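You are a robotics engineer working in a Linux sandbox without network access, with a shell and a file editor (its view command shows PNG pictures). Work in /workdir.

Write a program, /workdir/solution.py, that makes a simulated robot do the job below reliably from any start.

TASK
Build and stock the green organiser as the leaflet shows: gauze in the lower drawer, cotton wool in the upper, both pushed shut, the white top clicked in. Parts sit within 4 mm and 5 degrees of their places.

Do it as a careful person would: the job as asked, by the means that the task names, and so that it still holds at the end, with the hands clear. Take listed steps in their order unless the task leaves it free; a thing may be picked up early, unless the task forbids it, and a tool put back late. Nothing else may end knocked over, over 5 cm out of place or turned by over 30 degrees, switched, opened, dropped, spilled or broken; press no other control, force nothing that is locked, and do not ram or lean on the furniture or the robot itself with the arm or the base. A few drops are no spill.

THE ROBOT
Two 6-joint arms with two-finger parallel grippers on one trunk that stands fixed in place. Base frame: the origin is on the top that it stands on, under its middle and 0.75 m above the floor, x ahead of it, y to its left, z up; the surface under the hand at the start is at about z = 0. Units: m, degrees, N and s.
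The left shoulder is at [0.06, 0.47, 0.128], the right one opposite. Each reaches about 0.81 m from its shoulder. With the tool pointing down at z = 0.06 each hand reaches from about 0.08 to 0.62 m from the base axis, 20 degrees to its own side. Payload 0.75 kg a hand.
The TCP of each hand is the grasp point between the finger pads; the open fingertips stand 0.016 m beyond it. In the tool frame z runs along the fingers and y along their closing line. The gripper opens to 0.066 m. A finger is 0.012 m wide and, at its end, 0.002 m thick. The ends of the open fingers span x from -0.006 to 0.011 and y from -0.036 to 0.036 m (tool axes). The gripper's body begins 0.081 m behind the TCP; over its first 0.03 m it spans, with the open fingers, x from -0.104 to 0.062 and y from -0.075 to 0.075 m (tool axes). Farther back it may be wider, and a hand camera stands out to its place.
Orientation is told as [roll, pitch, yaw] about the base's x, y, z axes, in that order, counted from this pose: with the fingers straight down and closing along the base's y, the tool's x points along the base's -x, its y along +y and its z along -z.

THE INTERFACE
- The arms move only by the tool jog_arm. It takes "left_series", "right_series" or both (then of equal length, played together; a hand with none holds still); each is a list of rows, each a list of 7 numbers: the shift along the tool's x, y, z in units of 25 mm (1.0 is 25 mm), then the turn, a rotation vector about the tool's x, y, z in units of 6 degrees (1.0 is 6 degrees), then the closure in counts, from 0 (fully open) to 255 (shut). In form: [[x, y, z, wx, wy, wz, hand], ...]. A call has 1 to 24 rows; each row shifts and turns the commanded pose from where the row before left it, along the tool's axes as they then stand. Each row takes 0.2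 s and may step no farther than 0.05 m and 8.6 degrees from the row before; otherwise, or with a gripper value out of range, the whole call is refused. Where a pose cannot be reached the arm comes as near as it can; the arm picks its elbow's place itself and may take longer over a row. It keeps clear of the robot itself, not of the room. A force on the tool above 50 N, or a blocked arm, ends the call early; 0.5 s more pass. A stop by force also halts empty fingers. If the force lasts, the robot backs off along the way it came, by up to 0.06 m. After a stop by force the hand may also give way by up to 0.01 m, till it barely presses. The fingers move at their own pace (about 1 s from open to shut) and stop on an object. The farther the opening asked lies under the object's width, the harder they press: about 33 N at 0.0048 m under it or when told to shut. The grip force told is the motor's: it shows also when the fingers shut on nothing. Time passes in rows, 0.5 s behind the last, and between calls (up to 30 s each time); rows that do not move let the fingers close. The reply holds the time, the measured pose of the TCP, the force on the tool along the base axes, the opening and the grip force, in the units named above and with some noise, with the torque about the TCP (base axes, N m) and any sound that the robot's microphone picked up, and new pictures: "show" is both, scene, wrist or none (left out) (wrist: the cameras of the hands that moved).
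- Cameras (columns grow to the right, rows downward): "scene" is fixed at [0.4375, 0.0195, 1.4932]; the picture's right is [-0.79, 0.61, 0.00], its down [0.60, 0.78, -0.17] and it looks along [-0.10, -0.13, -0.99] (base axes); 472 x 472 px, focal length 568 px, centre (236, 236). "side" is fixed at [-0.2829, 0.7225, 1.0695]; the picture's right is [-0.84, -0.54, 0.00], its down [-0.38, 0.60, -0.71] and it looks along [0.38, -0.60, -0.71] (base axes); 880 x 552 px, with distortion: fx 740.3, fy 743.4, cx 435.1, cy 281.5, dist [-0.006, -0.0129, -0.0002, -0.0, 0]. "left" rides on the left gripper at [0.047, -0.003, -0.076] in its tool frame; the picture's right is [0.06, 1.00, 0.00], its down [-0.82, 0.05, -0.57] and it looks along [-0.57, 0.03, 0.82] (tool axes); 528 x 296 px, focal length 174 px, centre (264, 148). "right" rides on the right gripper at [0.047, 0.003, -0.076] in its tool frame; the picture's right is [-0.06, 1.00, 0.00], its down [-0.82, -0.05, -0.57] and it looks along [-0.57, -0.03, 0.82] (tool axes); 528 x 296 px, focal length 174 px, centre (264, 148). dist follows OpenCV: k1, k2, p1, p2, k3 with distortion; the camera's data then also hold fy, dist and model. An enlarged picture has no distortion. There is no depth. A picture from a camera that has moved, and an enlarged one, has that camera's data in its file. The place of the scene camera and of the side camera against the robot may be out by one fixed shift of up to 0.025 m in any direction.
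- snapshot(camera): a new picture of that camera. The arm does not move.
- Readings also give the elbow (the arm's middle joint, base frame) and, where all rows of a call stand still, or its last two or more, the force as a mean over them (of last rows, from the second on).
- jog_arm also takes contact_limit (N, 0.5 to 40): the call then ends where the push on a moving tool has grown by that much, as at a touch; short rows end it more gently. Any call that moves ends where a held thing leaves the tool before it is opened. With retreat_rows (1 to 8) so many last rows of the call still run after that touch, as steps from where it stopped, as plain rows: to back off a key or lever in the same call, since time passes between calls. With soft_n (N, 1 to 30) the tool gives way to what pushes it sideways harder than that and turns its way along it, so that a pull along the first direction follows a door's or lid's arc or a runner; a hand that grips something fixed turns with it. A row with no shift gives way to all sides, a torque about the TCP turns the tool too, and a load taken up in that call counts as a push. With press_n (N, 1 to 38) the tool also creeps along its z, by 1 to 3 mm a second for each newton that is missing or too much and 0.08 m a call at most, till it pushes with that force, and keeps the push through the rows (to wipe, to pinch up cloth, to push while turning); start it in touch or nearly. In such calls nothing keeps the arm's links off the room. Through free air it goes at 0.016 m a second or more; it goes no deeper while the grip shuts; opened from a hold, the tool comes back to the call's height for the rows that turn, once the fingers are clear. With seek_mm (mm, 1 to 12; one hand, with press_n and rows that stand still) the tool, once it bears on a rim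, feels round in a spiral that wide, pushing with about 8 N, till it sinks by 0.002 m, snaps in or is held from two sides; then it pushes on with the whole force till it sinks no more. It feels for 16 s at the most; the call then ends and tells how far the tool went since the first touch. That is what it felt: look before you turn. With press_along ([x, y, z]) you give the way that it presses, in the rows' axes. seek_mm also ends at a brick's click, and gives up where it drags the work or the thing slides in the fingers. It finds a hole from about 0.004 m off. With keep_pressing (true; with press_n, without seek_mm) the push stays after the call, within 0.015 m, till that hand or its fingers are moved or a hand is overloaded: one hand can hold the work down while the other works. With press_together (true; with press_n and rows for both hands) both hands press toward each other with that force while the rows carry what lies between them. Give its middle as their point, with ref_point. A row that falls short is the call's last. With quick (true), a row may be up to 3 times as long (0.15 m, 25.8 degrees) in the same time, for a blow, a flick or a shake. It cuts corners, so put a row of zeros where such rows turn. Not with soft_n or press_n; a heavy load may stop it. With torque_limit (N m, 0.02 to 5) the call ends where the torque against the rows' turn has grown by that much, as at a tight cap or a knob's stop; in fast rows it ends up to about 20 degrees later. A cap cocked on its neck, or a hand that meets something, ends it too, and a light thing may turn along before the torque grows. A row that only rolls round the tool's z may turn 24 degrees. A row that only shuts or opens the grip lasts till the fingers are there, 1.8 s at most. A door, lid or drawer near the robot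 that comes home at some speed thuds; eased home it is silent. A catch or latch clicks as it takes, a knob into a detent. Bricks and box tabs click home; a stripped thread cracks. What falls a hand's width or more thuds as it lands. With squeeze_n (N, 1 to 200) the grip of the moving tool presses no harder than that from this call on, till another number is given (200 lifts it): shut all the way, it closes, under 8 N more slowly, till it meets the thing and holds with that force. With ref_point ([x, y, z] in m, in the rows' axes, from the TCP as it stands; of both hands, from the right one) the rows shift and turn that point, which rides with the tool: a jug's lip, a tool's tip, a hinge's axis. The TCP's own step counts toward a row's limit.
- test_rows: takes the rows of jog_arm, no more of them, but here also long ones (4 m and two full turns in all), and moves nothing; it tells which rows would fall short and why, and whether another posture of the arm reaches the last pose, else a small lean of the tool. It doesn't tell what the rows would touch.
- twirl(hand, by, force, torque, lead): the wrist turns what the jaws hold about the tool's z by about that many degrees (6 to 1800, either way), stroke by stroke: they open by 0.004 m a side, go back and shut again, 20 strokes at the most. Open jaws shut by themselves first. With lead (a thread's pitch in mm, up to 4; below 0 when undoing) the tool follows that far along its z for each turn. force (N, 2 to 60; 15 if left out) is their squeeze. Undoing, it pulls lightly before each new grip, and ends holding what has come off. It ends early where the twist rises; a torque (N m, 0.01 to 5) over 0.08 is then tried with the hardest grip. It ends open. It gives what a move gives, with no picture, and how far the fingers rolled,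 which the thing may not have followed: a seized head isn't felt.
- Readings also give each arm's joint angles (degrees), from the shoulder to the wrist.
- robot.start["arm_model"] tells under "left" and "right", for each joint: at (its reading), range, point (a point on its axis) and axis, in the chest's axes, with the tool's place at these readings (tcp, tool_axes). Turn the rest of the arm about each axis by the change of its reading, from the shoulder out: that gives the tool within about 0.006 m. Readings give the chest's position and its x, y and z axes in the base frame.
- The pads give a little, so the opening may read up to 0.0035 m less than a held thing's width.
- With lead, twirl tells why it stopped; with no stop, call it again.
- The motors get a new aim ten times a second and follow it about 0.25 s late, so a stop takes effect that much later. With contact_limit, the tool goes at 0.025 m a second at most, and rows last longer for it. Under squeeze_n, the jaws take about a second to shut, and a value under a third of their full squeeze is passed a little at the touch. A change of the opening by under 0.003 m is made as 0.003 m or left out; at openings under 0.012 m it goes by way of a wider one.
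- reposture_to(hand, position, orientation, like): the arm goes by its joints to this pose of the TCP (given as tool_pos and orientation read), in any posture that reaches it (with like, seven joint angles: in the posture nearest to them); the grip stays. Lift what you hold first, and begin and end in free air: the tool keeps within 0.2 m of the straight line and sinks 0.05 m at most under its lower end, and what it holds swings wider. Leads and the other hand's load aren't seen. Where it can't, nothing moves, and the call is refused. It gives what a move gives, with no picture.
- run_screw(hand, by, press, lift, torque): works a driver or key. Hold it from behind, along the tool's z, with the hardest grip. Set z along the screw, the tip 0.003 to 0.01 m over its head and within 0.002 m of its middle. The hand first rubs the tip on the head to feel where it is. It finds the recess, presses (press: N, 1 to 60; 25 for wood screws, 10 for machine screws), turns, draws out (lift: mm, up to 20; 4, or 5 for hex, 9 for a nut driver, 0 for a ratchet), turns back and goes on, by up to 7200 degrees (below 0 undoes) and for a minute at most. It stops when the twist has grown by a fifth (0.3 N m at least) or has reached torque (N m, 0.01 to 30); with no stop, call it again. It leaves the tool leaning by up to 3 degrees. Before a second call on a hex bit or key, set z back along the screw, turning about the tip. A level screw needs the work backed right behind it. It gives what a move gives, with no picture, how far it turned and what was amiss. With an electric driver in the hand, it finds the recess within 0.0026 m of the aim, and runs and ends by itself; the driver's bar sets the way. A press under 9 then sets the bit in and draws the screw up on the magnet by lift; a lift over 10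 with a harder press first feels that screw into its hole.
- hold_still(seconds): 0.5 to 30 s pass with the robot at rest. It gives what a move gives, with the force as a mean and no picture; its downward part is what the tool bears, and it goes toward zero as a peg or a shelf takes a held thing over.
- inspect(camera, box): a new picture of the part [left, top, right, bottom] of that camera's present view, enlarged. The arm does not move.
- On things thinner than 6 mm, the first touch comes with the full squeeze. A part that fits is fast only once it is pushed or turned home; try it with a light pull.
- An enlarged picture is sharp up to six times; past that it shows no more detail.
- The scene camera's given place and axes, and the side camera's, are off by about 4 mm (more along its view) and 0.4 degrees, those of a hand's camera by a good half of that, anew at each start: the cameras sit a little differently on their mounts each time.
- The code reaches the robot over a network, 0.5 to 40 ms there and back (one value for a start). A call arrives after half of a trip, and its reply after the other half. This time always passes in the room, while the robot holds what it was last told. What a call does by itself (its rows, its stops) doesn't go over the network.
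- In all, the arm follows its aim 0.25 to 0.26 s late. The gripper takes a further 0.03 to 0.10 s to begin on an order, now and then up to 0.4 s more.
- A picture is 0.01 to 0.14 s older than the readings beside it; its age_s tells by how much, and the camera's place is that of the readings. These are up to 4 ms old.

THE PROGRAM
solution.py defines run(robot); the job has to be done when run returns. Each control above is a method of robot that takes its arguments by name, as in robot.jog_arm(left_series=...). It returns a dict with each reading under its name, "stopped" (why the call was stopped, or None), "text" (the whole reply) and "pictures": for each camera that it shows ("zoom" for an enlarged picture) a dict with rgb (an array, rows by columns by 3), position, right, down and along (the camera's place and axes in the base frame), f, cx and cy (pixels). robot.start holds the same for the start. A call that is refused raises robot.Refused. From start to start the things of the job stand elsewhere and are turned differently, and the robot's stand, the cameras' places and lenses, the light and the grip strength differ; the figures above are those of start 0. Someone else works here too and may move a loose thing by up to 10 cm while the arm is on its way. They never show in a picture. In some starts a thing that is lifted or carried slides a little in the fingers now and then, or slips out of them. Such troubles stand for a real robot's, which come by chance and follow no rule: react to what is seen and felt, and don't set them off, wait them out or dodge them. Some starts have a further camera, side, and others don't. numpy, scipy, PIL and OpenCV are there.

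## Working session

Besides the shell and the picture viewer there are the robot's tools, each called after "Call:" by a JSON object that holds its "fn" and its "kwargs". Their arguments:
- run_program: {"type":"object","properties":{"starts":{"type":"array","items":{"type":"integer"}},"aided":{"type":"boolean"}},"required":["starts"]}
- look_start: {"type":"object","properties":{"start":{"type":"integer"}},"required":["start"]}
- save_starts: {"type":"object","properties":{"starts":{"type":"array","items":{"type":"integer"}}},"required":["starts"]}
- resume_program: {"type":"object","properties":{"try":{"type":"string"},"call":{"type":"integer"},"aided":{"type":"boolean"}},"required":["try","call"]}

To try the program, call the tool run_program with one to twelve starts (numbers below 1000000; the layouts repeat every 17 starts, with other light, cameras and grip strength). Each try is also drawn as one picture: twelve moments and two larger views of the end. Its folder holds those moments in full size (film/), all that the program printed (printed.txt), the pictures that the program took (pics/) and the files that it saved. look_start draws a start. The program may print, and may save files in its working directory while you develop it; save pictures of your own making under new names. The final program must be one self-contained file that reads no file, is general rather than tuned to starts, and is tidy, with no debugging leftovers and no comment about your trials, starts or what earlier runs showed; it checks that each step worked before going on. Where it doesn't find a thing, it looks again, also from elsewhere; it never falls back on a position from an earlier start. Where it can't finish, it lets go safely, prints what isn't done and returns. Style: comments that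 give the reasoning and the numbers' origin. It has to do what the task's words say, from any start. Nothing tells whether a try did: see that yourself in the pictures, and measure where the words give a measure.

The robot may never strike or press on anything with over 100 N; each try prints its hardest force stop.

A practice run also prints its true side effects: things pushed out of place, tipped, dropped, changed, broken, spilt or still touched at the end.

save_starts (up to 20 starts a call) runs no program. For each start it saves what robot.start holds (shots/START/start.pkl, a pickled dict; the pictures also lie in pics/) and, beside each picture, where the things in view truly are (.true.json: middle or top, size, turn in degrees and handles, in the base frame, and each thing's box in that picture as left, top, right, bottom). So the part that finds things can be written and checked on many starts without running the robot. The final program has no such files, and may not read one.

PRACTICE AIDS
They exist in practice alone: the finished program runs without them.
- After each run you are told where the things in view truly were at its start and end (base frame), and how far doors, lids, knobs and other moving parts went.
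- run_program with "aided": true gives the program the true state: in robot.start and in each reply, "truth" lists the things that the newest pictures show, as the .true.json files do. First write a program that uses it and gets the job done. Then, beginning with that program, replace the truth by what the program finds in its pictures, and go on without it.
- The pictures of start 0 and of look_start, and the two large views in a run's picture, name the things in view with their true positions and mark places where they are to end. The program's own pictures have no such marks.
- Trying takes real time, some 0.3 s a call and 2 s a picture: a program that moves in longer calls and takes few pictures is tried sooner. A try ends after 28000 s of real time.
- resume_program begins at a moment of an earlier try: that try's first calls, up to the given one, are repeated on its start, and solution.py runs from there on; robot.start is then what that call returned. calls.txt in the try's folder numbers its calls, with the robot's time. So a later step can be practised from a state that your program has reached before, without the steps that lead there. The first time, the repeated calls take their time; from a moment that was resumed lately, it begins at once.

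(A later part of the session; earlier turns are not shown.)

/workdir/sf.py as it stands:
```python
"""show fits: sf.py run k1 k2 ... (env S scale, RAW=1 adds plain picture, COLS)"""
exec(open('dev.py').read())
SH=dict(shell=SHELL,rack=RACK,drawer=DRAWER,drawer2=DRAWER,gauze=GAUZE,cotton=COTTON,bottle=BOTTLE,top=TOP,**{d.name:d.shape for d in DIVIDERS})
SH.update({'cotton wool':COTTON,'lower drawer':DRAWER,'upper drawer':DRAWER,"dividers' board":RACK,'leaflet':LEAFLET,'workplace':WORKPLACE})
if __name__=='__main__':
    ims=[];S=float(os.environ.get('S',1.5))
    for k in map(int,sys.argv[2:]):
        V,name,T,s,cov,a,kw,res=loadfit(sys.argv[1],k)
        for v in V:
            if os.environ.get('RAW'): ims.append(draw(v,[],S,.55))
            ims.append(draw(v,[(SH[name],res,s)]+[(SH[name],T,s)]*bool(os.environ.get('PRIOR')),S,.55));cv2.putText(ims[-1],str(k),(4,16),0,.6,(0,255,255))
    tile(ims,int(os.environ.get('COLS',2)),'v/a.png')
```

Call:
{"fn": "run_program", "kwargs": {"starts": [102,104,109,118], "aided": true}}

```text
start 102: the program ran to its end; ended at 1253 s after 621 calls; force stops 0; side effects: none; picture: runs/023_start102/film.png
truly, at the start (base frame, m): green organiser shell middle [0.368, -0.09, 0.051], turned -82.0 degrees; tall long divider middle [0.323, -0.381, 0.042], turned -86.0 degrees; low long divider middle [0.268, -0.384, 0.03], turned -86.0 degrees; tall short divider middle [0.217, -0.455, 0.039], turned -86.0 degrees; low short divider middle [0.208, -0.317, 0.029], turned -86.0 degrees; low short divider middle [0.212, -0.386, 0.029], turned -86.0 degrees; surgical spirit bottle middle [0.205, -0.08, 0.056], turned 8.0 degrees; green drawer middle [0.243, 0.243, 0.029], turned -90.0 degrees; green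 drawer middle [0.167, 0.086, 0.029], turned -158.0 degrees; gauze pack middle [0.463, 0.121, 0.019], turned -155.0 degrees; folded cotton wool middle [0.453, 0.276, 0.021], turned 165.0 degrees; organiser top middle [0.433, -0.492, 0.016], turned -6.0 degrees; binder clip middle [0.243, -0.538, 0.398], turned -9.0 degrees; binder clip jaw middle [0.241, -0.545, 0.406], turned to -0.0 degrees (shut 0.0, open 40.0); drawer board middle [0.317, 0.181, 0.004], turned -90.0 degrees; muscle gel tube middle [0.303, -0.619, 0.446], turned -179.0 degrees
truly, at the end (base frame, m): green organiser shell middle [0.365, -0.091, 0.051], turned -81.0 degrees; tall long divider middle [0.39, -0.133, 0.036], turned -81.0 degrees; low long divider middle [0.348, -0.14, 0.025], turned 99.0 degrees; tall short divider middle [0.418, -0.129, 0.033], turned 8.0 degrees; low short divider middle [0.318, -0.119, 0.023], turned -172.0 degrees; low short divider middle [0.325, -0.168, 0.023], turned 8.0 degrees; surgical spirit bottle middle [0.426, -0.167, 0.059], turned 107.0 degrees; green drawer middle [0.346, -0.017, 0.068], turned -81.0 degrees; green drawer middle [0.345, -0.017, 0.023], turned -81.0 degrees; gauze pack middle [0.351, -0.015, 0.016], turned -82.0 degrees; folded cotton wool middle [0.352, -0.019, 0.063], turned 101.0 degrees; organiser top middle [0.353, -0.017, 0.103], turned 99.0 degrees; white plastic pouch middle [0.279, 0.393, 0.006]; clear tape middle [0.279, 0.326, 0.009]; drawer board middle [0.317, 0.181, 0.004], turned -90.0 degrees
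truly, parts that move: binder clip jaw turns from 0 (shut) to 40 (open) degrees: -0 at the start, -0 to -0 on the way, -0 at the end; upper organiser drawer slides from 0 (shut) to 122 (open) mm: -0 at the start, -0 to -0 on the way, -0 at the end; lower organiser drawer slides from 0 (shut) to 122 (open) mm: 1.4 at the start, 1.4 to 1.4 on the way, 1.4 at the end

start 104: the program ran to its end; ended at 1393 s after 816 calls; force stops 3, the hardest at 50 N; side effects: none; picture: runs/023_start104/film.png
truly, at the start (base frame, m): green organiser shell middle [0.427, -0.088, 0.049], turned -81.0 degrees; tall long divider middle [0.416, -0.374, 0.04], turned -75.0 degrees; low long divider middle [0.363, -0.388, 0.028], turned -75.0 degrees; tall short divider middle [0.326, -0.468, 0.037], turned -75.0 degrees; low short divider middle [0.291, -0.334, 0.027], turned -75.0 degrees; low short divider middle [0.309, -0.401, 0.027], turned -75.0 degrees; surgical spirit bottle middle [0.527, -0.539, 0.015], turned 17.0 degrees; green drawer middle [0.239, 0.235, 0.027], turned 58.0 degrees; green drawer middle [0.194, -0.029, 0.018], turned 69.0 degrees; gauze pack middle [0.522, 0.142, 0.018], turned 58.0 degrees; folded cotton wool middle [0.43, 0.263, 0.02], turned 44.0 degrees; organiser top middle [0.072, -0.267, 0.006], turned -15.0 degrees; binder clip middle [0.33, -0.493, 0.395], turned -7.0 degrees; binder clip jaw middle [0.33, -0.5, 0.403], turned to -0.0 degrees (shut 0.0, open 40.0); white plastic pouch middle [0.336, 0.438, 0.004]; clear tape middle [0.338, 0.371, 0.007]
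truly, at the end (base frame, m): green organiser shell middle [0.405, -0.029, 0.054], turned -84.0 degrees; tall long divider middle [0.428, -0.072, 0.037], turned 96.0 degrees; low long divider middle [0.386, -0.076, 0.026], turned 96.0 degrees; tall short divider middle [0.457, -0.068, 0.034], turned 7.0 degrees; low short divider middle [0.357, -0.054, 0.025], turned 5.0 degrees; low short divider middle [0.362, -0.103, 0.023], turned 5.0 degrees; surgical spirit bottle middle [0.467, -0.12, 0.058], turned 179.0 degrees; green drawer middle [0.385, 0.044, 0.074], turned -84.0 degrees; green drawer middle [0.384, 0.046, 0.028], turned -83.0 degrees; gauze pack middle [0.394, 0.033, 0.021], turned 97.0 degrees; folded cotton wool middle [0.396, 0.036, 0.069], turned -83.0 degrees; organiser top middle [0.397, 0.045, 0.11], turned 96.0 degrees; clear tape middle [0.338, 0.371, 0.007]; white plastic pouch middle [0.336, 0.438, 0.004]; drawer board middle [0.371, 0.216, 0.003], turned -89.0 degrees; upper organiser drawer middle [0.711, 0.202, 0.063], slid to 0.0 (shut 0.0, open 0.127)
truly, parts that move: binder clip jaw turns from 0 (shut) to 40 (open) degrees: -0 at the start, -0 to -0 on the way, -0 at the end; upper organiser drawer slides from 0 (shut) to 127 (open) mm: 0 at the start, 0 to 0 on the way, 0 at the end; lower organiser drawer slides from 0 (shut) to 127 (open) mm: 1.5 at the start, 1.5 to 1.5 on the way, 1.5 at the end

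start 109: the program ran to its end; ended at 1615 s after 823 calls; force stops 0; side effects: none; picture: runs/023_start109/film.png
truly, at the start (base frame, m): green organiser shell middle [0.41, -0.037, 0.048], turned -95.0 degrees; tall long divider middle [0.362, -0.339, 0.039], turned -91.0 degrees; low long divider middle [0.306, -0.338, 0.027], turned -91.0 degrees; tall short divider middle [0.247, -0.407, 0.036], turned -91.0 degrees; low short divider middle [0.249, -0.265, 0.026], turned -91.0 degrees; low short divider middle [0.248, -0.335, 0.026], turned -91.0 degrees; surgical spirit bottle middle [0.129, -0.292, 0.054], turned -48.0 degrees; green drawer middle [0.327, 0.305, 0.025], turned -92.0 degrees; green drawer middle [0.268, 0.187, 0.025], turned -94.0 degrees; gauze pack middle [0.245, -0.025, 0.007], turned 21.0 degrees; folded cotton wool middle [0.52, 0.297, 0.016], turned 140.0 degrees; organiser top middle [0.464, -0.438, 0.013], turned -172.0 degrees; binder clip middle [0.28, -0.47, 0.394], turned -9.0 degrees; binder clip jaw middle [0.279, -0.478, 0.403], turned to -0.0 degrees (shut 0.0, open 40.0); white plastic pouch middle [0.318, 0.46, 0.002]; glue stick middle [0.26, -0.553, 0.433], turned -179.0 degrees
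truly, at the end (base frame, m): green organiser shell middle [0.447, -0.056, 0.048], turned -102.0 degrees; tall long divider middle [0.457, -0.105, 0.033], turned -102.0 degrees; low long divider middle [0.414, -0.096, 0.022], turned -102.0 degrees; tall short divider middle [0.485, -0.112, 0.03], turned -13.0 degrees; low short divider middle [0.393, -0.066, 0.02], turned -12.0 degrees; low short divider middle [0.382, -0.116, 0.02], turned -12.0 degrees; surgical spirit bottle middle [0.478, -0.152, 0.057], turned -65.0 degrees; green drawer middle [0.456, 0.022, 0.066], turned -102.0 degrees; green drawer middle [0.456, 0.022, 0.019], turned -102.0 degrees; gauze pack middle [0.461, 0.02, 0.012], turned -102.0 degrees; folded cotton wool middle [0.464, 0.021, 0.061], turned 77.0 degrees; organiser top middle [0.464, 0.019, 0.103], turned 78.0 degrees; white plastic pouch middle [0.318, 0.46, 0.002]; drawer board middle [0.346, 0.244, 0.0], turned -94.0 degrees; binder clip middle [0.28, -0.47, 0.394], turned -9.0 degrees; binder clip jaw middle [0.279, -0.478, 0.403], turned to -0.0 degrees (shut 0.0, open 40.0)
truly, parts that move: binder clip jaw turns from 0 (shut) to 40 (open) degrees: -0 at the start, -0 to -0 on the way, -0 at the end; upper organiser drawer slides from 0 (shut) to 123 (open) mm: 0 at the start, 0 to 0 on the way, 0 at the end; lower organiser drawer slides from 0 (shut) to 123 (open) mm: 1.4 at the start, 1.4 to 1.4 on the way, 1.4 at the end

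start 118: the program ran to its end; ended at 1671 s after 630 calls; force stops 0; side effects: none; picture: runs/023_start118/film.png
truly, at the start (base frame, m): green organiser shell middle [0.396, -0.084, 0.052], turned -94.0 degrees; tall long divider middle [0.333, -0.378, 0.041], turned -97.0 degrees; low long divider middle [0.271, -0.37, 0.029], turned -97.0 degrees; tall short divider middle [0.2, -0.438, 0.038], turned -97.0 degrees; low short divider middle [0.219, -0.284, 0.027], turned -97.0 degrees; low short divider middle [0.21, -0.36, 0.027], turned -97.0 degrees; surgical spirit bottle middle [0.098, -0.297, 0.057], turned 65.0 degrees; green drawer middle [0.24, 0.233, 0.025], turned 82.0 degrees; green drawer middle [0.208, 0.066, 0.024], turned -32.0 degrees; gauze pack middle [0.368, 0.106, 0.014], turned -70.0 degrees; folded cotton wool middle [0.514, 0.205, 0.017], turned 66.0 degrees; organiser top middle [0.44, -0.489, 0.013], turned 26.0 degrees; binder clip middle [0.25, -0.502, 0.392], turned -14.0 degrees; binder clip jaw middle [0.248, -0.509, 0.401], turned to -0.0 degrees (shut 0.0, open 40.0); muscle gel tube middle [0.304, -0.588, 0.441], turned 176.0 degrees; glue stick middle [0.224, -0.582, 0.43], turned 176.0 degrees
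truly, at the end (base frame, m): green organiser shell middle [0.398, -0.08, 0.052], turned -94.0 degrees; tall long divider middle [0.416, -0.132, 0.035], turned -94.0 degrees; low long divider middle [0.368, -0.129, 0.022], turned -94.0 degrees; tall short divider middle [0.448, -0.134, 0.032], turned -4.0 degrees; low short divider middle [0.34, -0.099, 0.02], turned 176.0 degrees; low short divider middle [0.337, -0.155, 0.02], turned -4.0 degrees; surgical spirit bottle middle [0.447, -0.179, 0.06], turned 90.0 degrees; green drawer middle [0.395, 0.006, 0.071], turned -94.0 degrees; green drawer middle [0.394, 0.005, 0.02], turned -94.0 degrees; gauze pack middle [0.399, 0.005, 0.012], turned 86.0 degrees; folded cotton wool middle [0.417, 0.004, 0.065], turned 86.0 degrees; organiser top middle [0.442, -0.489, 0.013], turned 26.0 degrees; white plastic pouch middle [0.365, 0.422, 0.001]; clear tape middle [0.359, 0.356, 0.004]; drawer board middle [0.387, 0.198, -0.001], turned -94.0 degrees
truly, parts that move: binder clip jaw turns from 0 (shut) to 40 (open) degrees: -0 at the start, -0 to -0 on the way, -0 at the end; upper organiser drawer slides from 0 (shut) to 125 (open) mm: -0 at the start, -0 to -0 on the way, -0 at the end; lower organiser drawer slides from 0 (shut) to 125 (open) mm: 1.4 at the start, 1.4 to 1.4 on the way, 1.4 at the end
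```

```bash
cd /workdir; ls runs/023_start102 | grep -v '^[fs][0-9]*.pkl'; cat > ev.sh <<'EOF'
#!/bin/bash
# events of runs
for r in "$@"; do echo "== $r"; grep . /workdir/runs/$r/printed.txt | grep -v '^ ' | grep -v '] fit \|adjust\|] measure\|__init__\|] hover\|roll_call \[\]\|clear_view\|] take\|] plan [A-Za-z]*Job\|] unpack\|examine .* True\|reach_for' | sed 's/  */ /g; s/\[ /[/g; s/array//g; s/do DONE [A-Za-z]*Job//; s/ \[(.*//' | uniq | cut -c1-${W:-130}; done
EOF
chmod +x ev.sh; ./ev.sh 023_start102 023_start104 023_start109 023_start118
```

```text
calls.txt
film
film.png
moves.pkl
pics
printed.txt
replies.txt
solution.py
== 023_start102
[251s c49] get_bearings shell err [-1.22 -4.39 -0.52 -0.2 0. -0.62] 1.021/1.021 room [-7.58 0.18 -0.49]
[361s c108]  tall long divider [0.6 0.22 0.68] 53.6s
[440s c147]  low long divider [0.21 0.49 0.58] 79.1s
[553s c207]  left short divider [0.74 0.83 2.94] 113.4s
[633s c249]  right short divider [0.39 0.95 0.1 ] 80.0s
[711s c285]  tall short divider [0.71 0.92 0.4 ] 77.6s
[723s c289] plan SetAside bottle right cost [0.0] at [0. 0. 111.16] z [0. 0. -1.] x [-0. -1. 0.] end [25.69 -181.75 -1.19] 1.4s
[753s c305] do DONE SetAside bottle 36.1s
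[866s c363]  lower drawer [0.27 0.48 0.92] 155.0s
[947s c404]  gauze [2.86 0.55 0.63] 81.1s
[1049s c485]  upper drawer [1.08 1.89 0.74] 102.5s
[1112s c520]  cotton wool [4.28 1.69 5.77] 63.1s
[1175s c562]  bottle [0.33 2.02 0.31] 62.3s
[1256s c612] SOUND heard: snap
[1259s c615]  top [0.63 0.46 1.29] 83.7s
The organiser is built and stocked.
[1270s c621] end
== 023_start104
[140s c48] get_bearings shell err [0.9 4.64 0.89 0.32 -0. 0.44] 1.034/1.021 room [2.21 -3.18 -0.24]
[314s c128]  tall long divider [0.06 0.35 0.4 ] 54.9s
[364s c163]  low long divider [0.29 0.33 0.39] 49.1s
[424s c205]  left short divider [0.12 1.86 0.29] 60.8s
[466s c241]  right short divider [0.13 0.18 0.44] 41.5s
[563s c312]  tall short divider [0.51 1.63 0.64] 96.8s
[637s c367]  lower drawer [0.99 0.78 0.45] 73.9s
[688s c407]  gauze [0.72 0.41 0.86] 51.6s
[764s c466]  upper drawer [0.49 0.81 1.03] 75.4s
cotton wool: the cotton wool is not where it was
[779s c478] examine cotton wool False at [43.29 26.41 2.76] err 0.9s
[841s c521]  cotton wool [2.91 4.09 6.02] 77.3s
[862s c525] plan SetAside bottle right cost [12.62] at [-5.46 3.72 6.3 ] z [0.61 -0.41 0.68] x [0.78 0.14 -0.61] end [-39.91 -211.
[912s c553] do DONE SetAside bottle 59.3s
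bottle: no arm can get there
[986s c566] plan SetAside bottle left cost [2.16] at [-6.69 0.09 42.21] z [0.74 -0.01 -0.67] x [0.67 -0.01 0.74] end [-64.69 -255.
[1016s c586] do DONE SetAside bottle 50.6s
[1068s c625]  bottle [1.98 2.35 0.13] 226.8s
[1148s c677] SOUND heard: snap
[1208s c716] STOPPED stopped in row 2 (left hand): the force on the tool passed its limit at 50 N (the readings are from after the
top: the left arm was stopped in row 2 (left hand): the force on the tool passed its limit at 50 N (the readings are from after th
top: the shell has moved
[1244s c736] STOPPED stopped in row 3 (left hand): the force on the tool passed its limit at 50 N (the readings are from after the
top: the left arm was stopped in row 3 (left hand): the force on the tool passed its limit at 50 N (the readings are from after th
[1282s c763] STOPPED stopped in row 2 (left hand): the force on the tool passed its limit at 50 N (the readings are from after the
top: the left arm was stopped in row 2 (left hand): the force on the tool passed its limit at 50 N (the readings are from after th
[1322s c780] SOUND heard: pop
top: the shell is not where it should be
[1348s c793] examine shell False at [41. -2.6 5.45] err 6.9s
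[1370s c811]  top [0.5 0.3 0.11] 302.6s
The organiser is built and stocked.
[1378s c816] end
== 023_start109
[142s c51] get_bearings shell err [-1.29 -3.16 1.12 0.22 0.26 -0.3 ] 1.044/1.046 room [-4.47 1.45 0.44]
[318s c142]  tall long divider [0.68 0.28 0.58] 93.7s
[404s c188]  low long divider [0.55 0.32 0.64] 86.6s
[491s c234]  left short divider [0.61 1.92 0.07] 86.4s
[552s c273]  right short divider [0.52 2.56 0.36] 61.6s
[670s c347]  tall short divider [0.25 2.95 0.42] 118.3s
[681s c351] plan SetAside gauze right cost [0.97] at [0. 0. 24.59] z [0. 0. -1.] x [-0. 1. 0.] end [37.77 -253.53 0.49] 1.5s
[708s c371] do DONE SetAside gauze 32.9s
lower drawer: the shell has moved
[1168s c534]  lower drawer [0.28 0.43 0.97] 497.2s
[1211s c564] SOUND heard: thud
[1213s c568]  gauze [0.79 1.21 0.6 ] 45.1s
[1286s c621]  upper drawer [0.49 1.1 0.89] 73.6s
[1334s c658]  cotton wool [2.14 1.29 6.1 ] 47.3s
[1448s c739]  bottle [0.89 1.7 0.37] 114.2s
[1479s c743] plan SetAside top right cost [7.08] at [26.69 -74.42 21.25] z [-0.67 0. -0.74] x [-0.74 0. 0.67] end [31.38 -233.43 -
top: no free way for the right arm
[1545s c746] plan SetAside top right cost [7.06] at [26.69 -74.42 21.25] z [-0.67 0. -0.74] x [-0.74 0. 0.67] end [53.99 -248.38 -
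top: no free way for the right arm
[1607s c748] plan SetAside top right cost [7.08] at [43.25 52.51 20.36] z [-0.07 -0.81 -0.58] x [-0.1 0.59 -0.8 ] end [76.59 -263.
[1655s c768] do DONE SetAside top 190.8s
[1724s c817] SOUND heard: snap
[1727s c820]  top [0.47 1.2 0.91] 279.3s
The organiser is built and stocked.
[1733s c823] end
== 023_start118
[147s c53] get_bearings shell err [1.76 0.61 1.06 0.3 0.23 -0.99] 1.139/1.142 room [-4.41 0.72 -0.58]
[288s c119]  tall long divider [0.64 0.27 0.65] 74.6s
[364s c162]  low long divider [0.48 0.33 0.63] 75.7s
[457s c204]  left short divider [0.7 0.95 0.38] 92.8s
[509s c241]  right short divider [0.24 2.92 0.63] 51.6s
[568s c276]  tall short divider [0.34 1.69 0.26] 59.3s
[579s c280] plan SetAside gauze left cost [5.9] at [1.65 -14.17 25.05] z [-0.1 0.17 -0.98] x [-0.02 -0.98 -0.17] end [65.56 -203.8
[613s c302] do DONE SetAside gauze 40.3s
[702s c355]  lower drawer [0.16 1.05 1.39] 134.6s
[751s c396]  gauze [1.19 3.57 0.41] 48.6s
[836s c449]  upper drawer [1.27 0.81 1.31] 85.5s
[888s c492]  cotton wool [1.46 12.87 7.84] 51.9s
[968s c548] STOPPED stopped in row 6 (right hand): the held thing left the tool; the commanded pose is now the measured one
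bottle: the right arm was stopped in row 6 (right hand): the held thing left the tool; the commanded pose is now the measured one
[1022s c584]  bottle [1.61 2.6 0.24] 133.5s
[1056s c588] plan SetAside top right cost [10.9] at [-2.71 82.14 22.3 ] z [0.59 -0.2 -0.78] x [0.81 0.14 0.57] end [30.92 -206.8 -
top: no free way for the right arm
[1127s c591] plan SetAside top right cost [10.73] at [-2.71 82.14 22.3 ] z [0.59 -0.2 -0.78] x [0.81 0.14 0.57] end [30.92 -206.8 
top: no free way for the right arm
[1193s c593] plan SetAside top right cost [10.67] at [-2.71 82.14 22.3 ] z [0.59 -0.2 -0.78] x [0.81 0.14 0.57] end [-22.91 -193.2
top: no free way for the right arm
[1257s c595] plan SetAside top right cost [11.16] at [-2.71 82.14 22.3 ] z [0.59 -0.2 -0.78] x [0.81 0.14 0.57] end [32.24 -224.3 
top: no free way for the right arm
top: the top could not be put in its place
[1345s c599] plan SetAside top right cost [11.03] at [-2.71 82.14 22.3 ] z [0.59 -0.2 -0.78] x [0.81 0.14 0.57] end [14.74 -225.62
top: no free way for the right arm
[1405s c601] plan SetAside top right cost [10.48] at [-2.71 82.14 22.3 ] z [0.59 -0.2 -0.78] x [0.81 0.14 0.57] end [32.24 -224.3 
top: no free way for the right arm
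[1467s c603] plan SetAside top right cost [10.57] at [-2.71 82.14 22.3 ] z [0.59 -0.2 -0.78] x [0.81 0.14 0.57] end [30.92 -206.8 
top: no free way for the right arm
[1532s c605] plan SetAside top right cost [10.36] at [-2.71 82.14 22.3 ] z [0.59 -0.2 -0.78] x [0.81 0.14 0.57] end [48.42 -205.47
top: no free way for the right arm
top: the top could not be put in its place
[1621s c609] plan SetAside top right cost [10.59] at [-2.71 82.14 22.3 ] z [0.59 -0.2 -0.78] x [0.81 0.14 0.57] end [30.92 -206.8 
top: no free way for the right arm
[1683s c611] plan SetAside top right cost [10.9] at [-2.71 82.14 22.3 ] z [0.59 -0.2 -0.78] x [0.81 0.14 0.57] end [13.42 -208.12 
top: no free way for the right arm
[1744s c613] plan SetAside top right cost [10.56] at [-2.71 82.14 22.3 ] z [0.59 -0.2 -0.78] x [0.81 0.14 0.57] end [13.42 -208.12
top: no free way for the right arm
[1807s c615] plan SetAside top right cost [10.49] at [-2.71 82.14 22.3 ] z [0.59 -0.2 -0.78] x [0.81 0.14 0.57] end [13.42 -208.12
top: no free way for the right arm
top: the top could not be put in its place
[1892s c619] plan SetAside top right cost [10.35] at [-2.71 82.14 22.3 ] z [0.59 -0.2 -0.78] x [0.81 0.14 0.57] end [29.59 -189.3 
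top: no free way for the right arm
[1955s c621] plan SetAside top right cost [10.75] at [-2.71 82.14 22.3 ] z [0.59 -0.2 -0.78] x [0.81 0.14 0.57] end [30.92 -206.8 
top: no free way for the right arm
[2014s c623] plan SetAside top right cost [10.49] at [-2.71 82.14 22.3 ] z [0.59 -0.2 -0.78] x [0.81 0.14 0.57] end [30.92 -206.8 
top: no free way for the right arm
[2077s c625] plan SetAside top right cost [10.44] at [-2.71 82.14 22.3 ] z [0.59 -0.2 -0.78] x [0.81 0.14 0.57] end [-4.08 -209.45
top: no free way for the right arm
top: the top could not be put in its place
Stopped, the top could not be put in its place. Not done: top.
[2142s c630] end
```

```bash
cd /workdir && grep -n 'bottle \[1.98' runs/023_start104/printed.txt; grep . runs/023_start104/printed.txt | sed -n '/DONE BottleJob/,$p' | grep -v '] fit \|roll_call \[\]\|clear_view\|__init__' | sed 's/  */ /g; s/\[ /[/g; s/ cam \[[^]]*\]//' | cut -c1-190 | head -40; grep -A14 -e '--- 67[5-9] \|--- 71[56] ' runs/023_start104/replies.txt | grep -e '---\|left_tool\|left_ft_force\|heard' | tr '\n' ' ' | sed 's/---/\n/g' | cut -c1-200
```

```text
516:[1068s c625] do DONE BottleJob bottle [1.98 2.35 0.13] 226.8s
[1068s c625] do DONE BottleJob bottle [1.98 2.35 0.13] 226.8s
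[1072s c627] plan TopJob top right cost [2.01] at [-2.3 0. 22.13] z [0.41 0. -0.91] x [-0.91 0. -0.41] end [-74.35 0. 94.6 ] 2.1s
[1084s c638] take ('width', 0.0027, 24.2) 11.8s
[1105s c648] measure [-77.93 -1.78 113.02 0.21 0.96 179.99] ERR [-2.32 0.03 0.34] yaw -0.0 tilt 0 z [0.114, 0.132] shell [0.427, -0.083, 0.049] -81.0 1.4s
[1109s c652] measure [-74.14 -0.11 101.09 0.35 0.38 179.93] ERR [-1.66 0.2 0.01] yaw -0.1 tilt 0 z [0.103, 0.12] shell [0.427, -0.083, 0.049] -81.0 1.8s
[1114s c657] hover (array([-0. , -0.42, -1.72]), array([0.13, -0.32, -1. ])) 8.6s
[1117s c660] measure [-73.69 -1.02 95.5 0.39 -0.02 179.97] ERR [-1.03 0.21 -0.77] yaw -0.0 tilt 0 z [0.097, 0.114] shell [0.427, -0.083, 0.049] -81.0 1.8s
[1123s c665] measure [-74.99 -0.01 92.43 0.37 0.24 179.81] ERR [-1.55 0.13 0.05] yaw -0.2 tilt 0 z [0.094, 0.111] shell [0.427, -0.083, 0.049] -81.0 1.7s
[1134s c672] measure [-75.72 0.07 92.98 0.47 0.27 179.73] ERR [-2.3 0.22 0.62] yaw -0.3 tilt 0 z [0.094, 0.111] shell [0.427, -0.083, 0.049] -81.0 1.4s
[1136s c674] reach_for right cost [0.7] z [0.22 0.26 -0.94] width 0.0 12.5s
[1148s c677] SOUND heard: snap [('heard', 'snap')]
[1150s c680] measure [-74.21 -2.69 90.51 -0.07 0.79 -179.87] ERR [-0.77 -2.74 -0.93] yaw 0.1 tilt 0 z [0.093, 0.109] shell [0.424, -0.087, 0.049] -81.0 1.6s
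[1153s c680] plan TopJob top left cost [1.9] at [2.83 0. 21.86] z [-0.5 0. -0.87] x [-0.87 0. 0.5 ] end [-74.35 0. 94.6 ] 3.1s
[1171s c694] take ('width', 0.0027, 23.9) 17.5s
[1190s c700] measure [-69.3 0.81 96.4 4.42 0.86 179.91] ERR [0.29 -1.3 -10.85] yaw 1.0 tilt 5 z [0.104, 0.13] shell [0.423, -0.083, 0.06] -81.0 1.9s
[1198s c707] measure [-73.74 0.21 91.39 -0.21 -0.23 -179.98] ERR [-3.56 -1.15 -11.02] yaw 0.0 tilt 3 z [0.1, 0.123] shell [0.422, -0.078, 0.056] -81.0 1.1s
[1205s c714] measure [-73.39 0.12 91.8 -0.52 -0.38 -179.9 ] ERR [-3.16 -1.22 -14.6 ] yaw 0.1 tilt 4 z [0.103, 0.129] shell [0.422, -0.077, 0.059] -81.0 1.0s
[1208s c716] STOPPED stopped in row 2 (left hand): the force on the tool passed its limit at 50 N (the readings are from after the stop); the commanded pose is now the measured one
top: the left arm was stopped in row 2 (left hand): the force on the tool passed its limit at 50 N (the readings are from after the stop); the commanded pose is now the measured one
[1218s c722] measure [-73.67 0.15 91.68 -0.52 -0.66 -179.85] ERR [-6.57 -1.69 -25.72] yaw 0.1 tilt 7 z [0.111, 0.144] shell [0.418, -0.071, 0.066] -81.0 3.1s
[1226s c728] measure [-72.8 0.19 92.16 -1.62 -0.61 -179.79] ERR [-9.67 -2.02 -36.22] yaw 0.2 tilt 11 z [0.119, 0.157] shell [0.417, -0.066, 0.073] -81.0 2.0s
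top: the shell has moved
[1238s c733] measure [-62.88 2.82 104.18 -11.13 -3.58 -179.11] ERR [-4.76 -0.05 -38.87] yaw 0.4 tilt 15 z [0.13, 0.176] shell [0.415, -0.06, 0.083] -81.0 3.4s
[1244s c736] STOPPED stopped in row 3 (left hand): the force on the tool passed its limit at 50 N (the readings are from after the stop); the commanded pose is now the measured one
top: the left arm was stopped in row 3 (left hand): the force on the tool passed its limit at 50 N (the readings are from after the stop); the commanded pose is now the measured one
[1254s c742] measure [-73.69 -0.03 91.29 -0.64 -0.37 -179.84] ERR [-13.64 -1.8 -42.12] yaw 0.2 tilt 12 z [0.123, 0.164] shell [0.41, -0.048, 0.077] -81.0 3.5s
[1263s c748] measure [-72.94 0.06 92.18 -1.09 -0.6 -179.78] ERR [-14.96 -2.35 -50.21] yaw 0.2 tilt 15 z [0.129, 0.175] shell [0.41, -0.045, 0.082] -81.0 1.2s
[1271s c755] measure [-73.77 0.07 91.57 -0.66 -0.34 -179.93] ERR [-16.84 -2.21 -50.83] yaw 0.1 tilt 15 z [0.13, 0.173] shell [0.41, -0.044, 0.082] -81.0 1.1s
[1279s c762] measure [-68.87 1.28 97.49 -5.64 -2.04 -179.48] ERR [-17.36 0.09 -57.73] yaw 0.4 tilt 20 z [0.14, 0.191] shell [0.408, -0.039, 0.091] -82.0 2.0s
[1282s c763] STOPPED stopped in row 2 (left hand): the force on the tool passed its limit at 50 N (the readings are from after the stop); the commanded pose is now the measured one
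top: the left arm was stopped in row 2 (left hand): the force on the tool passed its limit at 50 N (the readings are from after the stop); the commanded pose is now the measured one
[1304s c771] measure [-72.62 0.6 103.96 12.12 1.1 179.55] ERR [-17.52 -0.14 -44.11] yaw -0.1 tilt 18 z [0.135, 0.181] shell [0.407, -0.036, 0.086] -82.0 2.0s
[1317s c778] measure [-75.27 -0.33 102.35 -10.07 -0.24 -179.42] ERR [-17.62 -2.58 -42.74] yaw 0.3 tilt 16 z [0.132, 0.178] shell [0.404, -0.035, 0.084] -82.0 2.7s
[1322s c780] SOUND heard: pop [('heard', 'pop')]
top: the shell is not where it should be
[1348s c793] examine shell False at [41. -2.6 5.45] err 6.9s
[1350s c794] examine shell True at [40.6 -3. 5.45] err [-18. 59. 6.] 2.6s
[1360s c800] measure [-74.08 -1.41 118.18 8.97 -1.05 179.58] ERR [-3.1 0.87 -7.36] yaw -0.2 tilt 8 z [0.121, 0.151] shell [0.405, -0.029, 0.054] -84.0 1.4s
[1363s c803] measure [-74.41 0.39 103.6 0.04 0.09 -179.78] ERR [-3.51 0.72 -7.4 ] yaw 0.2 tilt 2 z [0.111, 0.131] shell [0.405, -0.029, 0.054] -84.0 1.4s
[1363s c803] hover (array([-0.36, 0.22, 0.42]), array([0.23, 0.57, 0.62])) 2.6s

 675 jog_arm [('right_series', 4)] left_tool_pos: [0.3678, 0.1096, 0.1707] left_ft_force: [8.6, -6.8, -3.8] 
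 676 jog_arm [('right_series', 16)] left_tool_pos: [0.3678, 0.1096, 0.1707] left_ft_force: [8.1, -7.3, -4.5] 
 677 jog_arm [('right_series', 16)] left_tool_pos: [0.3678, 0.1096, 0.1708] left_ft_force: [7.6, -7.5, -4.7] 
 678 jog_arm [('right_series', 5)] left_tool_pos: [0.3678, 0.1096, 0.1708] left_ft_force: [8.1, -6.6, -3.2] 
 715 jog_arm [('left_series', 2)] left_tool_pos: [0.4108, 0.0005, 0.1231] left_ft_force: [29.1, -31.5, -16.3] 
 716 jog_arm [('left_series', 2)] left_tool_pos: [0.4107, 0.0011, 0.1227] left_ft_force: [1.5, -2.3, -1.8] 
```

View /workdir/runs/023_start104/film.png

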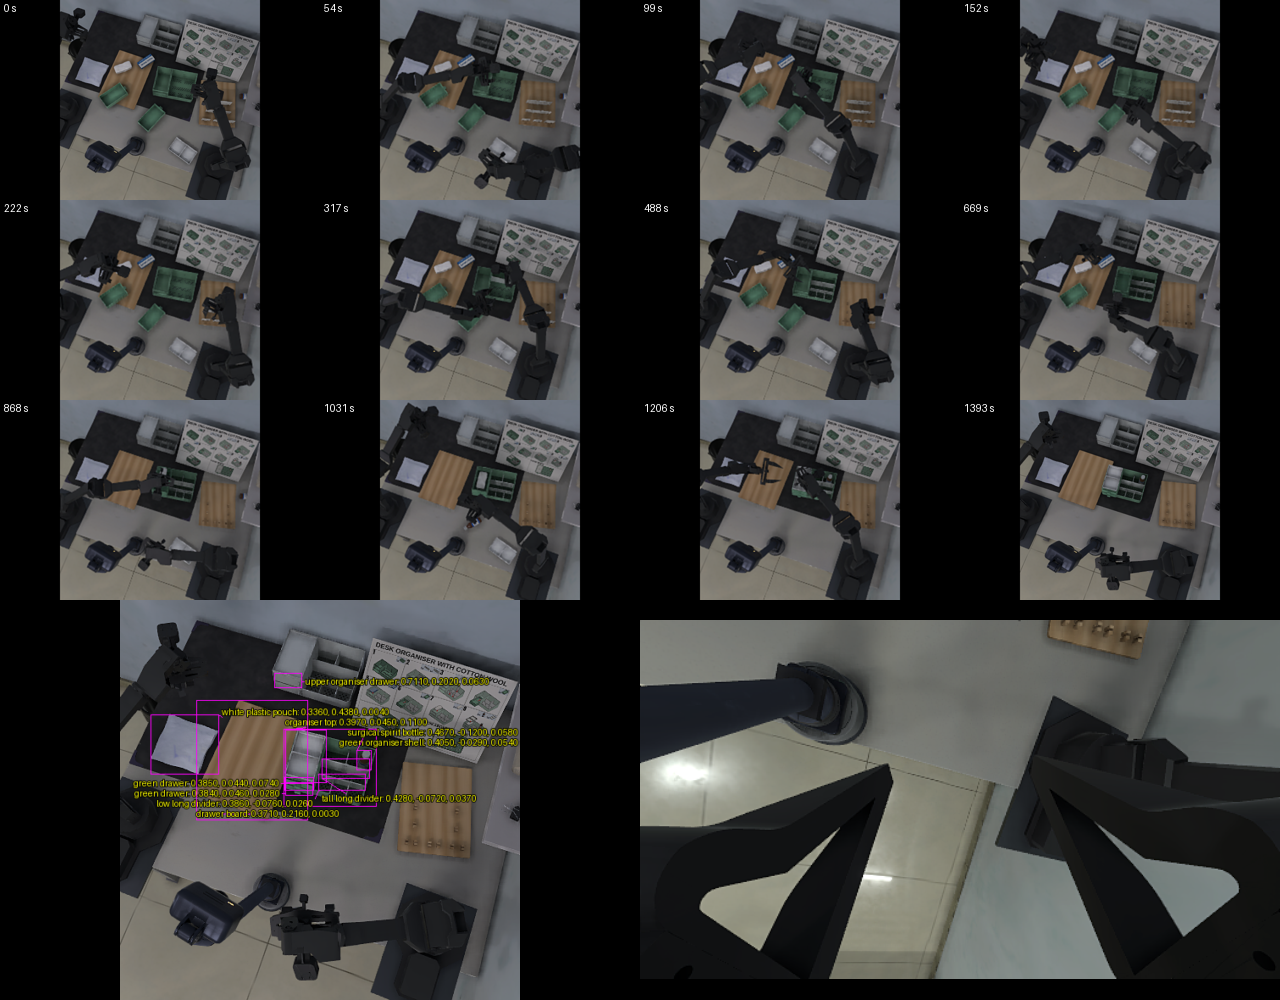

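```bash
cd /workdir && cat > sec.sh <<'EOF'
#!/bin/bash
# sec.sh run firstcall lastcall [keep fits]
awk -v a=$2 -v b=$3 '{if (match($0,/ c[0-9]+\]/)) c=substr($0,RSTART+2,RLENGTH-3)+0; if (c>=a && c<=b && length($0)) print}' /workdir/runs/$1/printed.txt | grep -v "${4:-] fit }\|roll_call \[\]\|clear_view" | sed 's/  */ /g; s/\[ /[/g; s/ cam \[[^]]*\]//; s/ sd \[[^]]*\]//; s/array//g; s/ tilt 0 z \[[^]]*\]//; s/ [0-9]\.[0-9]s$//' | cut -c1-${W:-170}
EOF
chmod +x sec.sh; ./sec.sh 023_start109 372 534; ./sec.sh 023_start118 493 584
```

```text
[721s c385] take ('width', 0.0017, 33.1) 11.8s
[741s c393] __init__ [177.21 -310.64 148.37] 11.8s
[743s c395] measure [-70.41 -164.97 113.69 -0.25 0.49 0.29] ERR [3.14 4.41 -2.96] yaw -0.7 tilt 1 z [0.117, 0.16] shell [0.409, -0.04, 0.048] -94.0
[746s c398] measure [-77.81 -168.34 30.72 -0.84 0.35 0.42] ERR [-0.62 1.38 0.5 ] yaw 0.4 tilt 1 z [0.027, 0.07] shell [0.409, -0.04, 0.048] -94.0
[750s c401] measure [-76.91 -151.29 2.17 0.83 -0.62 0.04] ERR [-3.07 4.34 -2.48] yaw 0.0 tilt 1 z [0.0, 0.043] shell [0.409, -0.04, 0.048] -94.0
[756s c406] measure [-74.94 -152.96 6.31 -0.06 0.26 -0.3 ] ERR [-3.81 3.7 -3.06] yaw -0.3 tilt 1 z [0.004, 0.048] shell [0.409, -0.04, 0.048] -94.0
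[756s c406] hover (([-0.38, 1.06, -0.38]), ([-0.03, 1.56, 0.05]))
[760s c409] measure [-70.97 -147.4 1.54 0.05 -0.18 1.11] ERR [-5. 5.99 -4.04] yaw -0.9 tilt 1 z [0.001, 0.044] shell [0.417, -0.042, 0.048] -96.0
[767s c412] measure [-71.52 -147.59 0.22 -0.16 0.14 1.46] ERR [-5.9 5.91 -4.4 ] yaw -0.5 tilt 1 z [-0.001, 0.043] shell [0.425, -0.044, 0.048] -98.0
[771s c415] measure [-68.26 -173.75 3.47 -0.54 1.08 3.7 ] ERR [-4.55 4.64 -2.97] yaw -0.3 tilt 1 z [0.001, 0.046] shell [0.425, -0.044, 0.048] -98.0
[777s c421] measure [-71.96 -154.65 6.57 -0.34 -0.51 0.75] ERR [-4.39 3.96 -2.76] yaw -0.2 tilt 1 z [0.004, 0.048] shell [0.425, -0.044, 0.048] -98.0
[779s c424] hover (([-0.09, -1.14, -0.08]), ([0.17, -0.66, 0.78]))
[784s c427] measure [-69.02 -147.66 4.23 0.31 -0.77 1.46] ERR [-5.81 4.53 -4.27] yaw -0.5 tilt 1 z [0.004, 0.046] shell [0.433, -0.046, 0.048] -100.0
lower drawer: the shell has moved
[926s c452] examine bottle True at [12.4 -29. 5.88] err [-4. 4. 1.]
[945s c457] __init__ [188.97 -161.77 260.1 ] 12.4s
[947s c459] measure [-67.81 -178.18 119.27 -0.49 -0. 0.81] ERR [2.38 -7.58 -2.1 ] yaw 0.8 tilt 1 z [0.121, 0.165] shell [0.435, -0.047, 0.048] -100.0
[952s c462] measure [-76.09 -155.07 29.53 -0.76 0.27 0.87] ERR [0.73 0.59 -0.75] yaw 0.9 tilt 1 z [0.027, 0.069] shell [0.435, -0.047, 0.048] -100.0
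[957s c467] measure [-73.76 -152.33 6.49 0.11 -0.21 -0.37] ERR [1.24 0.82 -0.89] yaw 0.6 shell [0.435, -0.047, 0.048] -100.0
[961s c472] hover (([-0.48, 1.2 , -0.03]), ([0.1 , 2.01, 0.76]))
[964s c475] measure [-74.33 -138.33 3.86 -0.19 0.16 0.34] ERR [0.2 0.01 -0.59] yaw 0.3 shell [0.437, -0.048, 0.048] -101.0
lower drawer: the shell has moved
[1097s c497] examine bottle True at [12.4 -29. 5.88] err [-3. 4. 3.]
[1115s c501] __init__ [184.71 -313.87 174.3 ] 12.7s
[1117s c503] measure [-74.45 -164.87 114.1 -0.23 -0.27 0.45] ERR [1.85 -0.82 -1.52] yaw 0.5 tilt 1 z [0.116, 0.158] shell [0.437, -0.048, 0.048] -101.0
[1120s c506] measure [-78.92 -161.74 27.95 -0.12 -0.1 0.26] ERR [-2.78 2.4 -1.46] yaw 0.3 shell [0.437, -0.048, 0.048] -101.0
[1124s c509] measure [-74.89 -152.68 6.13 0.32 -0.15 0.27] ERR [-3.15 3.69 -3.28] yaw 0.3 shell [0.437, -0.048, 0.048] -101.0
[1128s c513] hover (([-0.1 , 0.47, -0.71]), ([0.12, 0.8 , -0.4 ]))
[1132s c516] measure [-77.86 -136.63 1.93 0.2 0.02 -0.34] ERR [-5.16 4.4 -3.65] yaw -0.3 shell [0.438, -0.049, 0.048] -101.0
[1140s c521] measure [-74. -101.77 1.89 1.98 0.25 0.07] ERR [-0.77 0.8 0.1 ] yaw 0.1 tilt 2 z [-0.004, 0.041] shell [0.438, -0.051, 0.048] -100.0
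[1155s c527] __init__ [47.99 -236.18 224.19]
[1156s c529] measure [-73.62 -102.2 1.65 1.44 0.01 -0.02] ERR [-0.48 0.54 -0.09] yaw -0.0 tilt 2 z [-0.004, 0.041] shell [0.438, -0.051, 0.048] -100.0
[1157s c530] reach_for left cost [0.37] z [0.68 -0.12 -0.72] width 0.0 17.3s
[1168s c534] measure [-74.53 -1.68 2.53 -0.38 -0.05 0.04] ERR [0.35 -0.47 0.03] yaw 0.0 shell [0.443, -0.054, 0.048] -102.0
[1168s c534] do DONE DrawerJob lower drawer [0.28 0.43 0.97] 497.2s
[891s c494] plan BottleJob bottle right cost [0.76] at [1.75 -3.03 122.29] z [-0.25 0.43 -0.87] x [-0.43 0.75 0.5 ] end [81.56 46.86 4.2 ]
[903s c504] take ('width', 0.0242, 22.0) 11.1s
[926s c512] __init__ [-128.21 75.75 276.31] 12.8s
[928s c514] measure [80.38 42.68 116.85 -0.89 -0.97 -60.02] ERR [-0.59 0.43 -2.08] yaw 31.0 tilt 1 z [0.128, 0.255] shell [0.398, -0.08, 0.052] -94.0
[932s c517] measure [81.28 46.02 70.35 -0.48 0.08 -59.81] ERR [-0.61 0.17 -2.05] yaw 31.2 shell [0.398, -0.08, 0.052] -94.0
[937s c520] measure [81.17 46.86 73.82 -0.44 -0.04 -57.9 ] ERR [-0.82 0.17 -2.1 ] yaw 31.1 shell [0.398, -0.08, 0.052] -94.0
[941s c525] hover (([0.27, 0.03, -0.22]), ([0.52, 1.03, -0.21])) 13.2s
[946s c528] measure [78.96 49.83 4.64 -0.61 1.89 -59.56] ERR [-1.27 -0.3 -2.97] yaw 31.4 tilt 1 z [0.001, 0.128] shell [0.398, -0.08, 0.052] -94.0
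[951s c534] measure [84. 46.62 1.84 -0.64 0.22 -59.09] ERR [-1.23 -0.34 -1.12] yaw 31.9 shell [0.398, -0.08, 0.052] -94.0
[952s c534] plan BottleJob bottle right cost [1.27] at [1.75 -3.03 122.29] z [-0.25 0.43 -0.87] x [0.43 -0.75 -0.5 ] end [81.56 46.86 4.2 ]
[968s c548] STOPPED stopped in row 6 (right hand): the held thing left the tool; the commanded pose is now the measured one
bottle: the right arm was stopped in row 6 (right hand): the held thing left the tool; the commanded pose is now the measured one
[981s c556] examine bottle True at [44.39 -18.28 6.05] err [343. 114. 4.]
[982s c556] plan BottleJob bottle right cost [1.9] at [2.47 -4.29 121.17] z [-0.35 0.61 -0.71] x [0.35 -0.61 -0.71] end [81.56 46.86 4.2 ]
[997s c566] take ('width', 0.0242, 22.4) 15.7s
[1005s c569] __init__ [-119.51 120.89 251.14]
[1007s c571] measure [81.56 45.86 117.93 -1. 0.07 -59.7 ] ERR [-0.04 0.47 -0.85] yaw 25.3 shell [0.398, -0.08, 0.052] -94.0
[1011s c574] measure [80.73 46.19 74.63 -0.69 0.37 -60.27] ERR [-0.88 0.41 -2.19] yaw 25.7 shell [0.398, -0.08, 0.052] -94.0
[1012s c575] hover (([-0.49, -0.07, 0.5 ]), ([0.58, 0.76, 0.51]))
[1017s c578] measure [78.95 46.17 5.03 -0.86 0.63 -60.58] ERR [-1.51 -0.52 -1.49] yaw 25.4 tilt 1 z [0.001, 0.128] shell [0.398, -0.08, 0.052] -94.0
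[1022s c584] measure [81.24 47.27 2.02 -1.35 0.32 -59.01] ERR [-1.78 -0.86 -0.94] yaw 27.0 shell [0.398, -0.08, 0.052] -94.0
[1022s c584] do DONE BottleJob bottle [1.61 2.6 0.24] 133.5s
```

```bash
cd /workdir && ./sec.sh 023_start109 394 406 xx | grep fit;  ./sec.sh 023_start109 503 509 xx | grep fit
```

```text
[742s c395] fit 216 shell: match 0.51 sup 372 ev 151 d [-0.47 -6.7 -1.73 -1.43 -0.35 -0.43]
[743s c395] fit 217 shell*: match 0.58 sup 415 ev 197 d [-3.69 -3.92 -2.53 -1.05 -0.21 -0.04]
[743s c395] fit 218 shell: match 0.63 sup 92 ev 47 d [1.42 0.48 1.85 0.06 -0.22 -0.34]
[745s c398] fit 219 shell: match 0.59 sup 256 ev 125 d [0.23 -0.39 0.17 -0.03 0.03 0.28]
[746s c398] fit 220 shell*: match 0.59 sup 256 ev 125 d [0.24 -0.4 0.17 -0.03 0.03 0.29]
[746s c398] fit 221 shell: match 0.00 sup 0 ev 0 d [0. 0. -0. 0. -0. -0.]
[746s c398] fit 222 lower drawer: match 0.34 sup 59 ev 3 d [-4.49 1.26 -0.98 1.88 -1.96 -0.25]
[746s c398] fit 223 lower drawer*: match 0.68 sup 106 ev 58 d [-4.12 -3.18 3.78 -0.66 1.15 0.89]
[746s c398] fit 224 lower drawer: match 0.48 sup 27 ev 6 d [1.62 0.44 -0.26 0.03 -1.08 -0.63]
[749s c401] fit 225 shell: match 0.64 sup 213 ev 113 d [0.78 -1.79 0.25 -0.5 0.26 0.07]
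[750s c401] fit 226 shell*: match 0.64 sup 213 ev 113 d [0.85 -1.87 0.28 -0.51 0.26 0.08]
[750s c401] fit 227 shell: match 0.00 sup 0 ev 0 d [-0. 0. 0. -0. -0. 0.]
[750s c401] fit 228 lower drawer: match 0.69 sup 174 ev 98 d [-1.65 1.65 -2.04 0.76 -0.43 -0.1 ]
[750s c401] fit 229 lower drawer*: match 0.69 sup 174 ev 98 d [-1.69 1.67 -2.07 0.76 -0.44 -0.1 ]
[750s c401] fit 230 lower drawer: match 0.79 sup 47 ev 29 d [0.39 0.22 -1.28 0.1 -0.12 -0.26]
[754s c406] fit 231 shell: match 0.62 sup 208 ev 108 d [-0.05 0. -0.02 -0.04 0.03 0.02]
[755s c406] fit 232 shell*: match 0.62 sup 208 ev 108 d [-0.07 -0.01 -0.03 -0.04 0.03 0.03]
[755s c406] fit 233 shell: match 0.00 sup 0 ev 0 d [0. -0. 0. 0. 0. -0.]
[755s c406] fit 234 lower drawer: match 0.68 sup 170 ev 95 d [-0.26 0.27 -0.64 0.03 -0.03 -0.05]
[756s c406] fit 235 lower drawer*: match 0.68 sup 170 ev 95 d [-0.27 0.27 -0.65 0.03 -0.04 -0.05]
[756s c406] fit 236 lower drawer: match 0.81 sup 50 ev 32 d [-0.11 0.09 0.34 -0.05 0.08 -0.17]
[1116s c503] fit 289 shell: match 0.56 sup 351 ev 162 d [-6.63 0.29 -2.32 -1.08 0.36 0.46]
[1117s c503] fit 290 shell*: match 0.56 sup 352 ev 164 d [-6.67 0.33 -2.35 -1.08 0.37 0.47]
[1117s c503] fit 291 shell: match 0.65 sup 105 ev 56 d [0.69 1.43 0.17 0.05 0.02 0.08]
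[1120s c506] fit 292 shell: match 0.60 sup 147 ev 73 d [0.71 -0.83 0.57 0.07 0.19 0.3 ]
[1120s c506] fit 293 shell*: match 0.60 sup 147 ev 73 d [0.84 -0.98 0.7 0.11 0.2 0.34]
[1120s c506] fit 294 shell: match 0.00 sup 0 ev 0 d [-0. 0. 0. 0. -0. 0.]
[1120s c506] fit 295 lower drawer: match 0.71 sup 187 ev 106 d [-3.05 2.21 -0.28 0.08 -0.11 0.36]
[1120s c506] fit 296 lower drawer*: match 0.71 sup 187 ev 107 d [-3.11 2.23 -0.31 0.07 -0.11 0.36]
[1120s c506] fit 297 lower drawer: match 0.81 sup 48 ev 30 d [0.04 0.25 -0. 0.02 -0.06 -0.41]
[1123s c509] fit 298 shell: match 0.69 sup 151 ev 85 d [1.17 -1.67 0.81 -0.24 0.14 0. ]
[1124s c509] fit 299 shell*: match 0.69 sup 151 ev 86 d [1.42 -2.01 1.02 -0.22 0.16 0.07]
[1124s c509] fit 300 shell: match 0.00 sup 0 ev 0 d [0. 0. 0. -0. 0. -0.]
[1124s c509] fit 301 lower drawer: match 0.72 sup 176 ev 103 d [-0.09 0.7 -1.07 0.13 -0.11 0.15]
[1124s c509] fit 302 lower drawer*: match 0.72 sup 176 ev 103 d [-0.11 0.71 -1.08 0.13 -0.1 0.15]
[1124s c509] fit 303 lower drawer: match 0.85 sup 53 ev 34 d [0.07 0.06 0.76 -0.05 0.14 -0.18]
```

```bash
cd /workdir && RAW=1 S=1.4 python3 sf.py 023_start109 217 231 236
```

```text
(no output)
```

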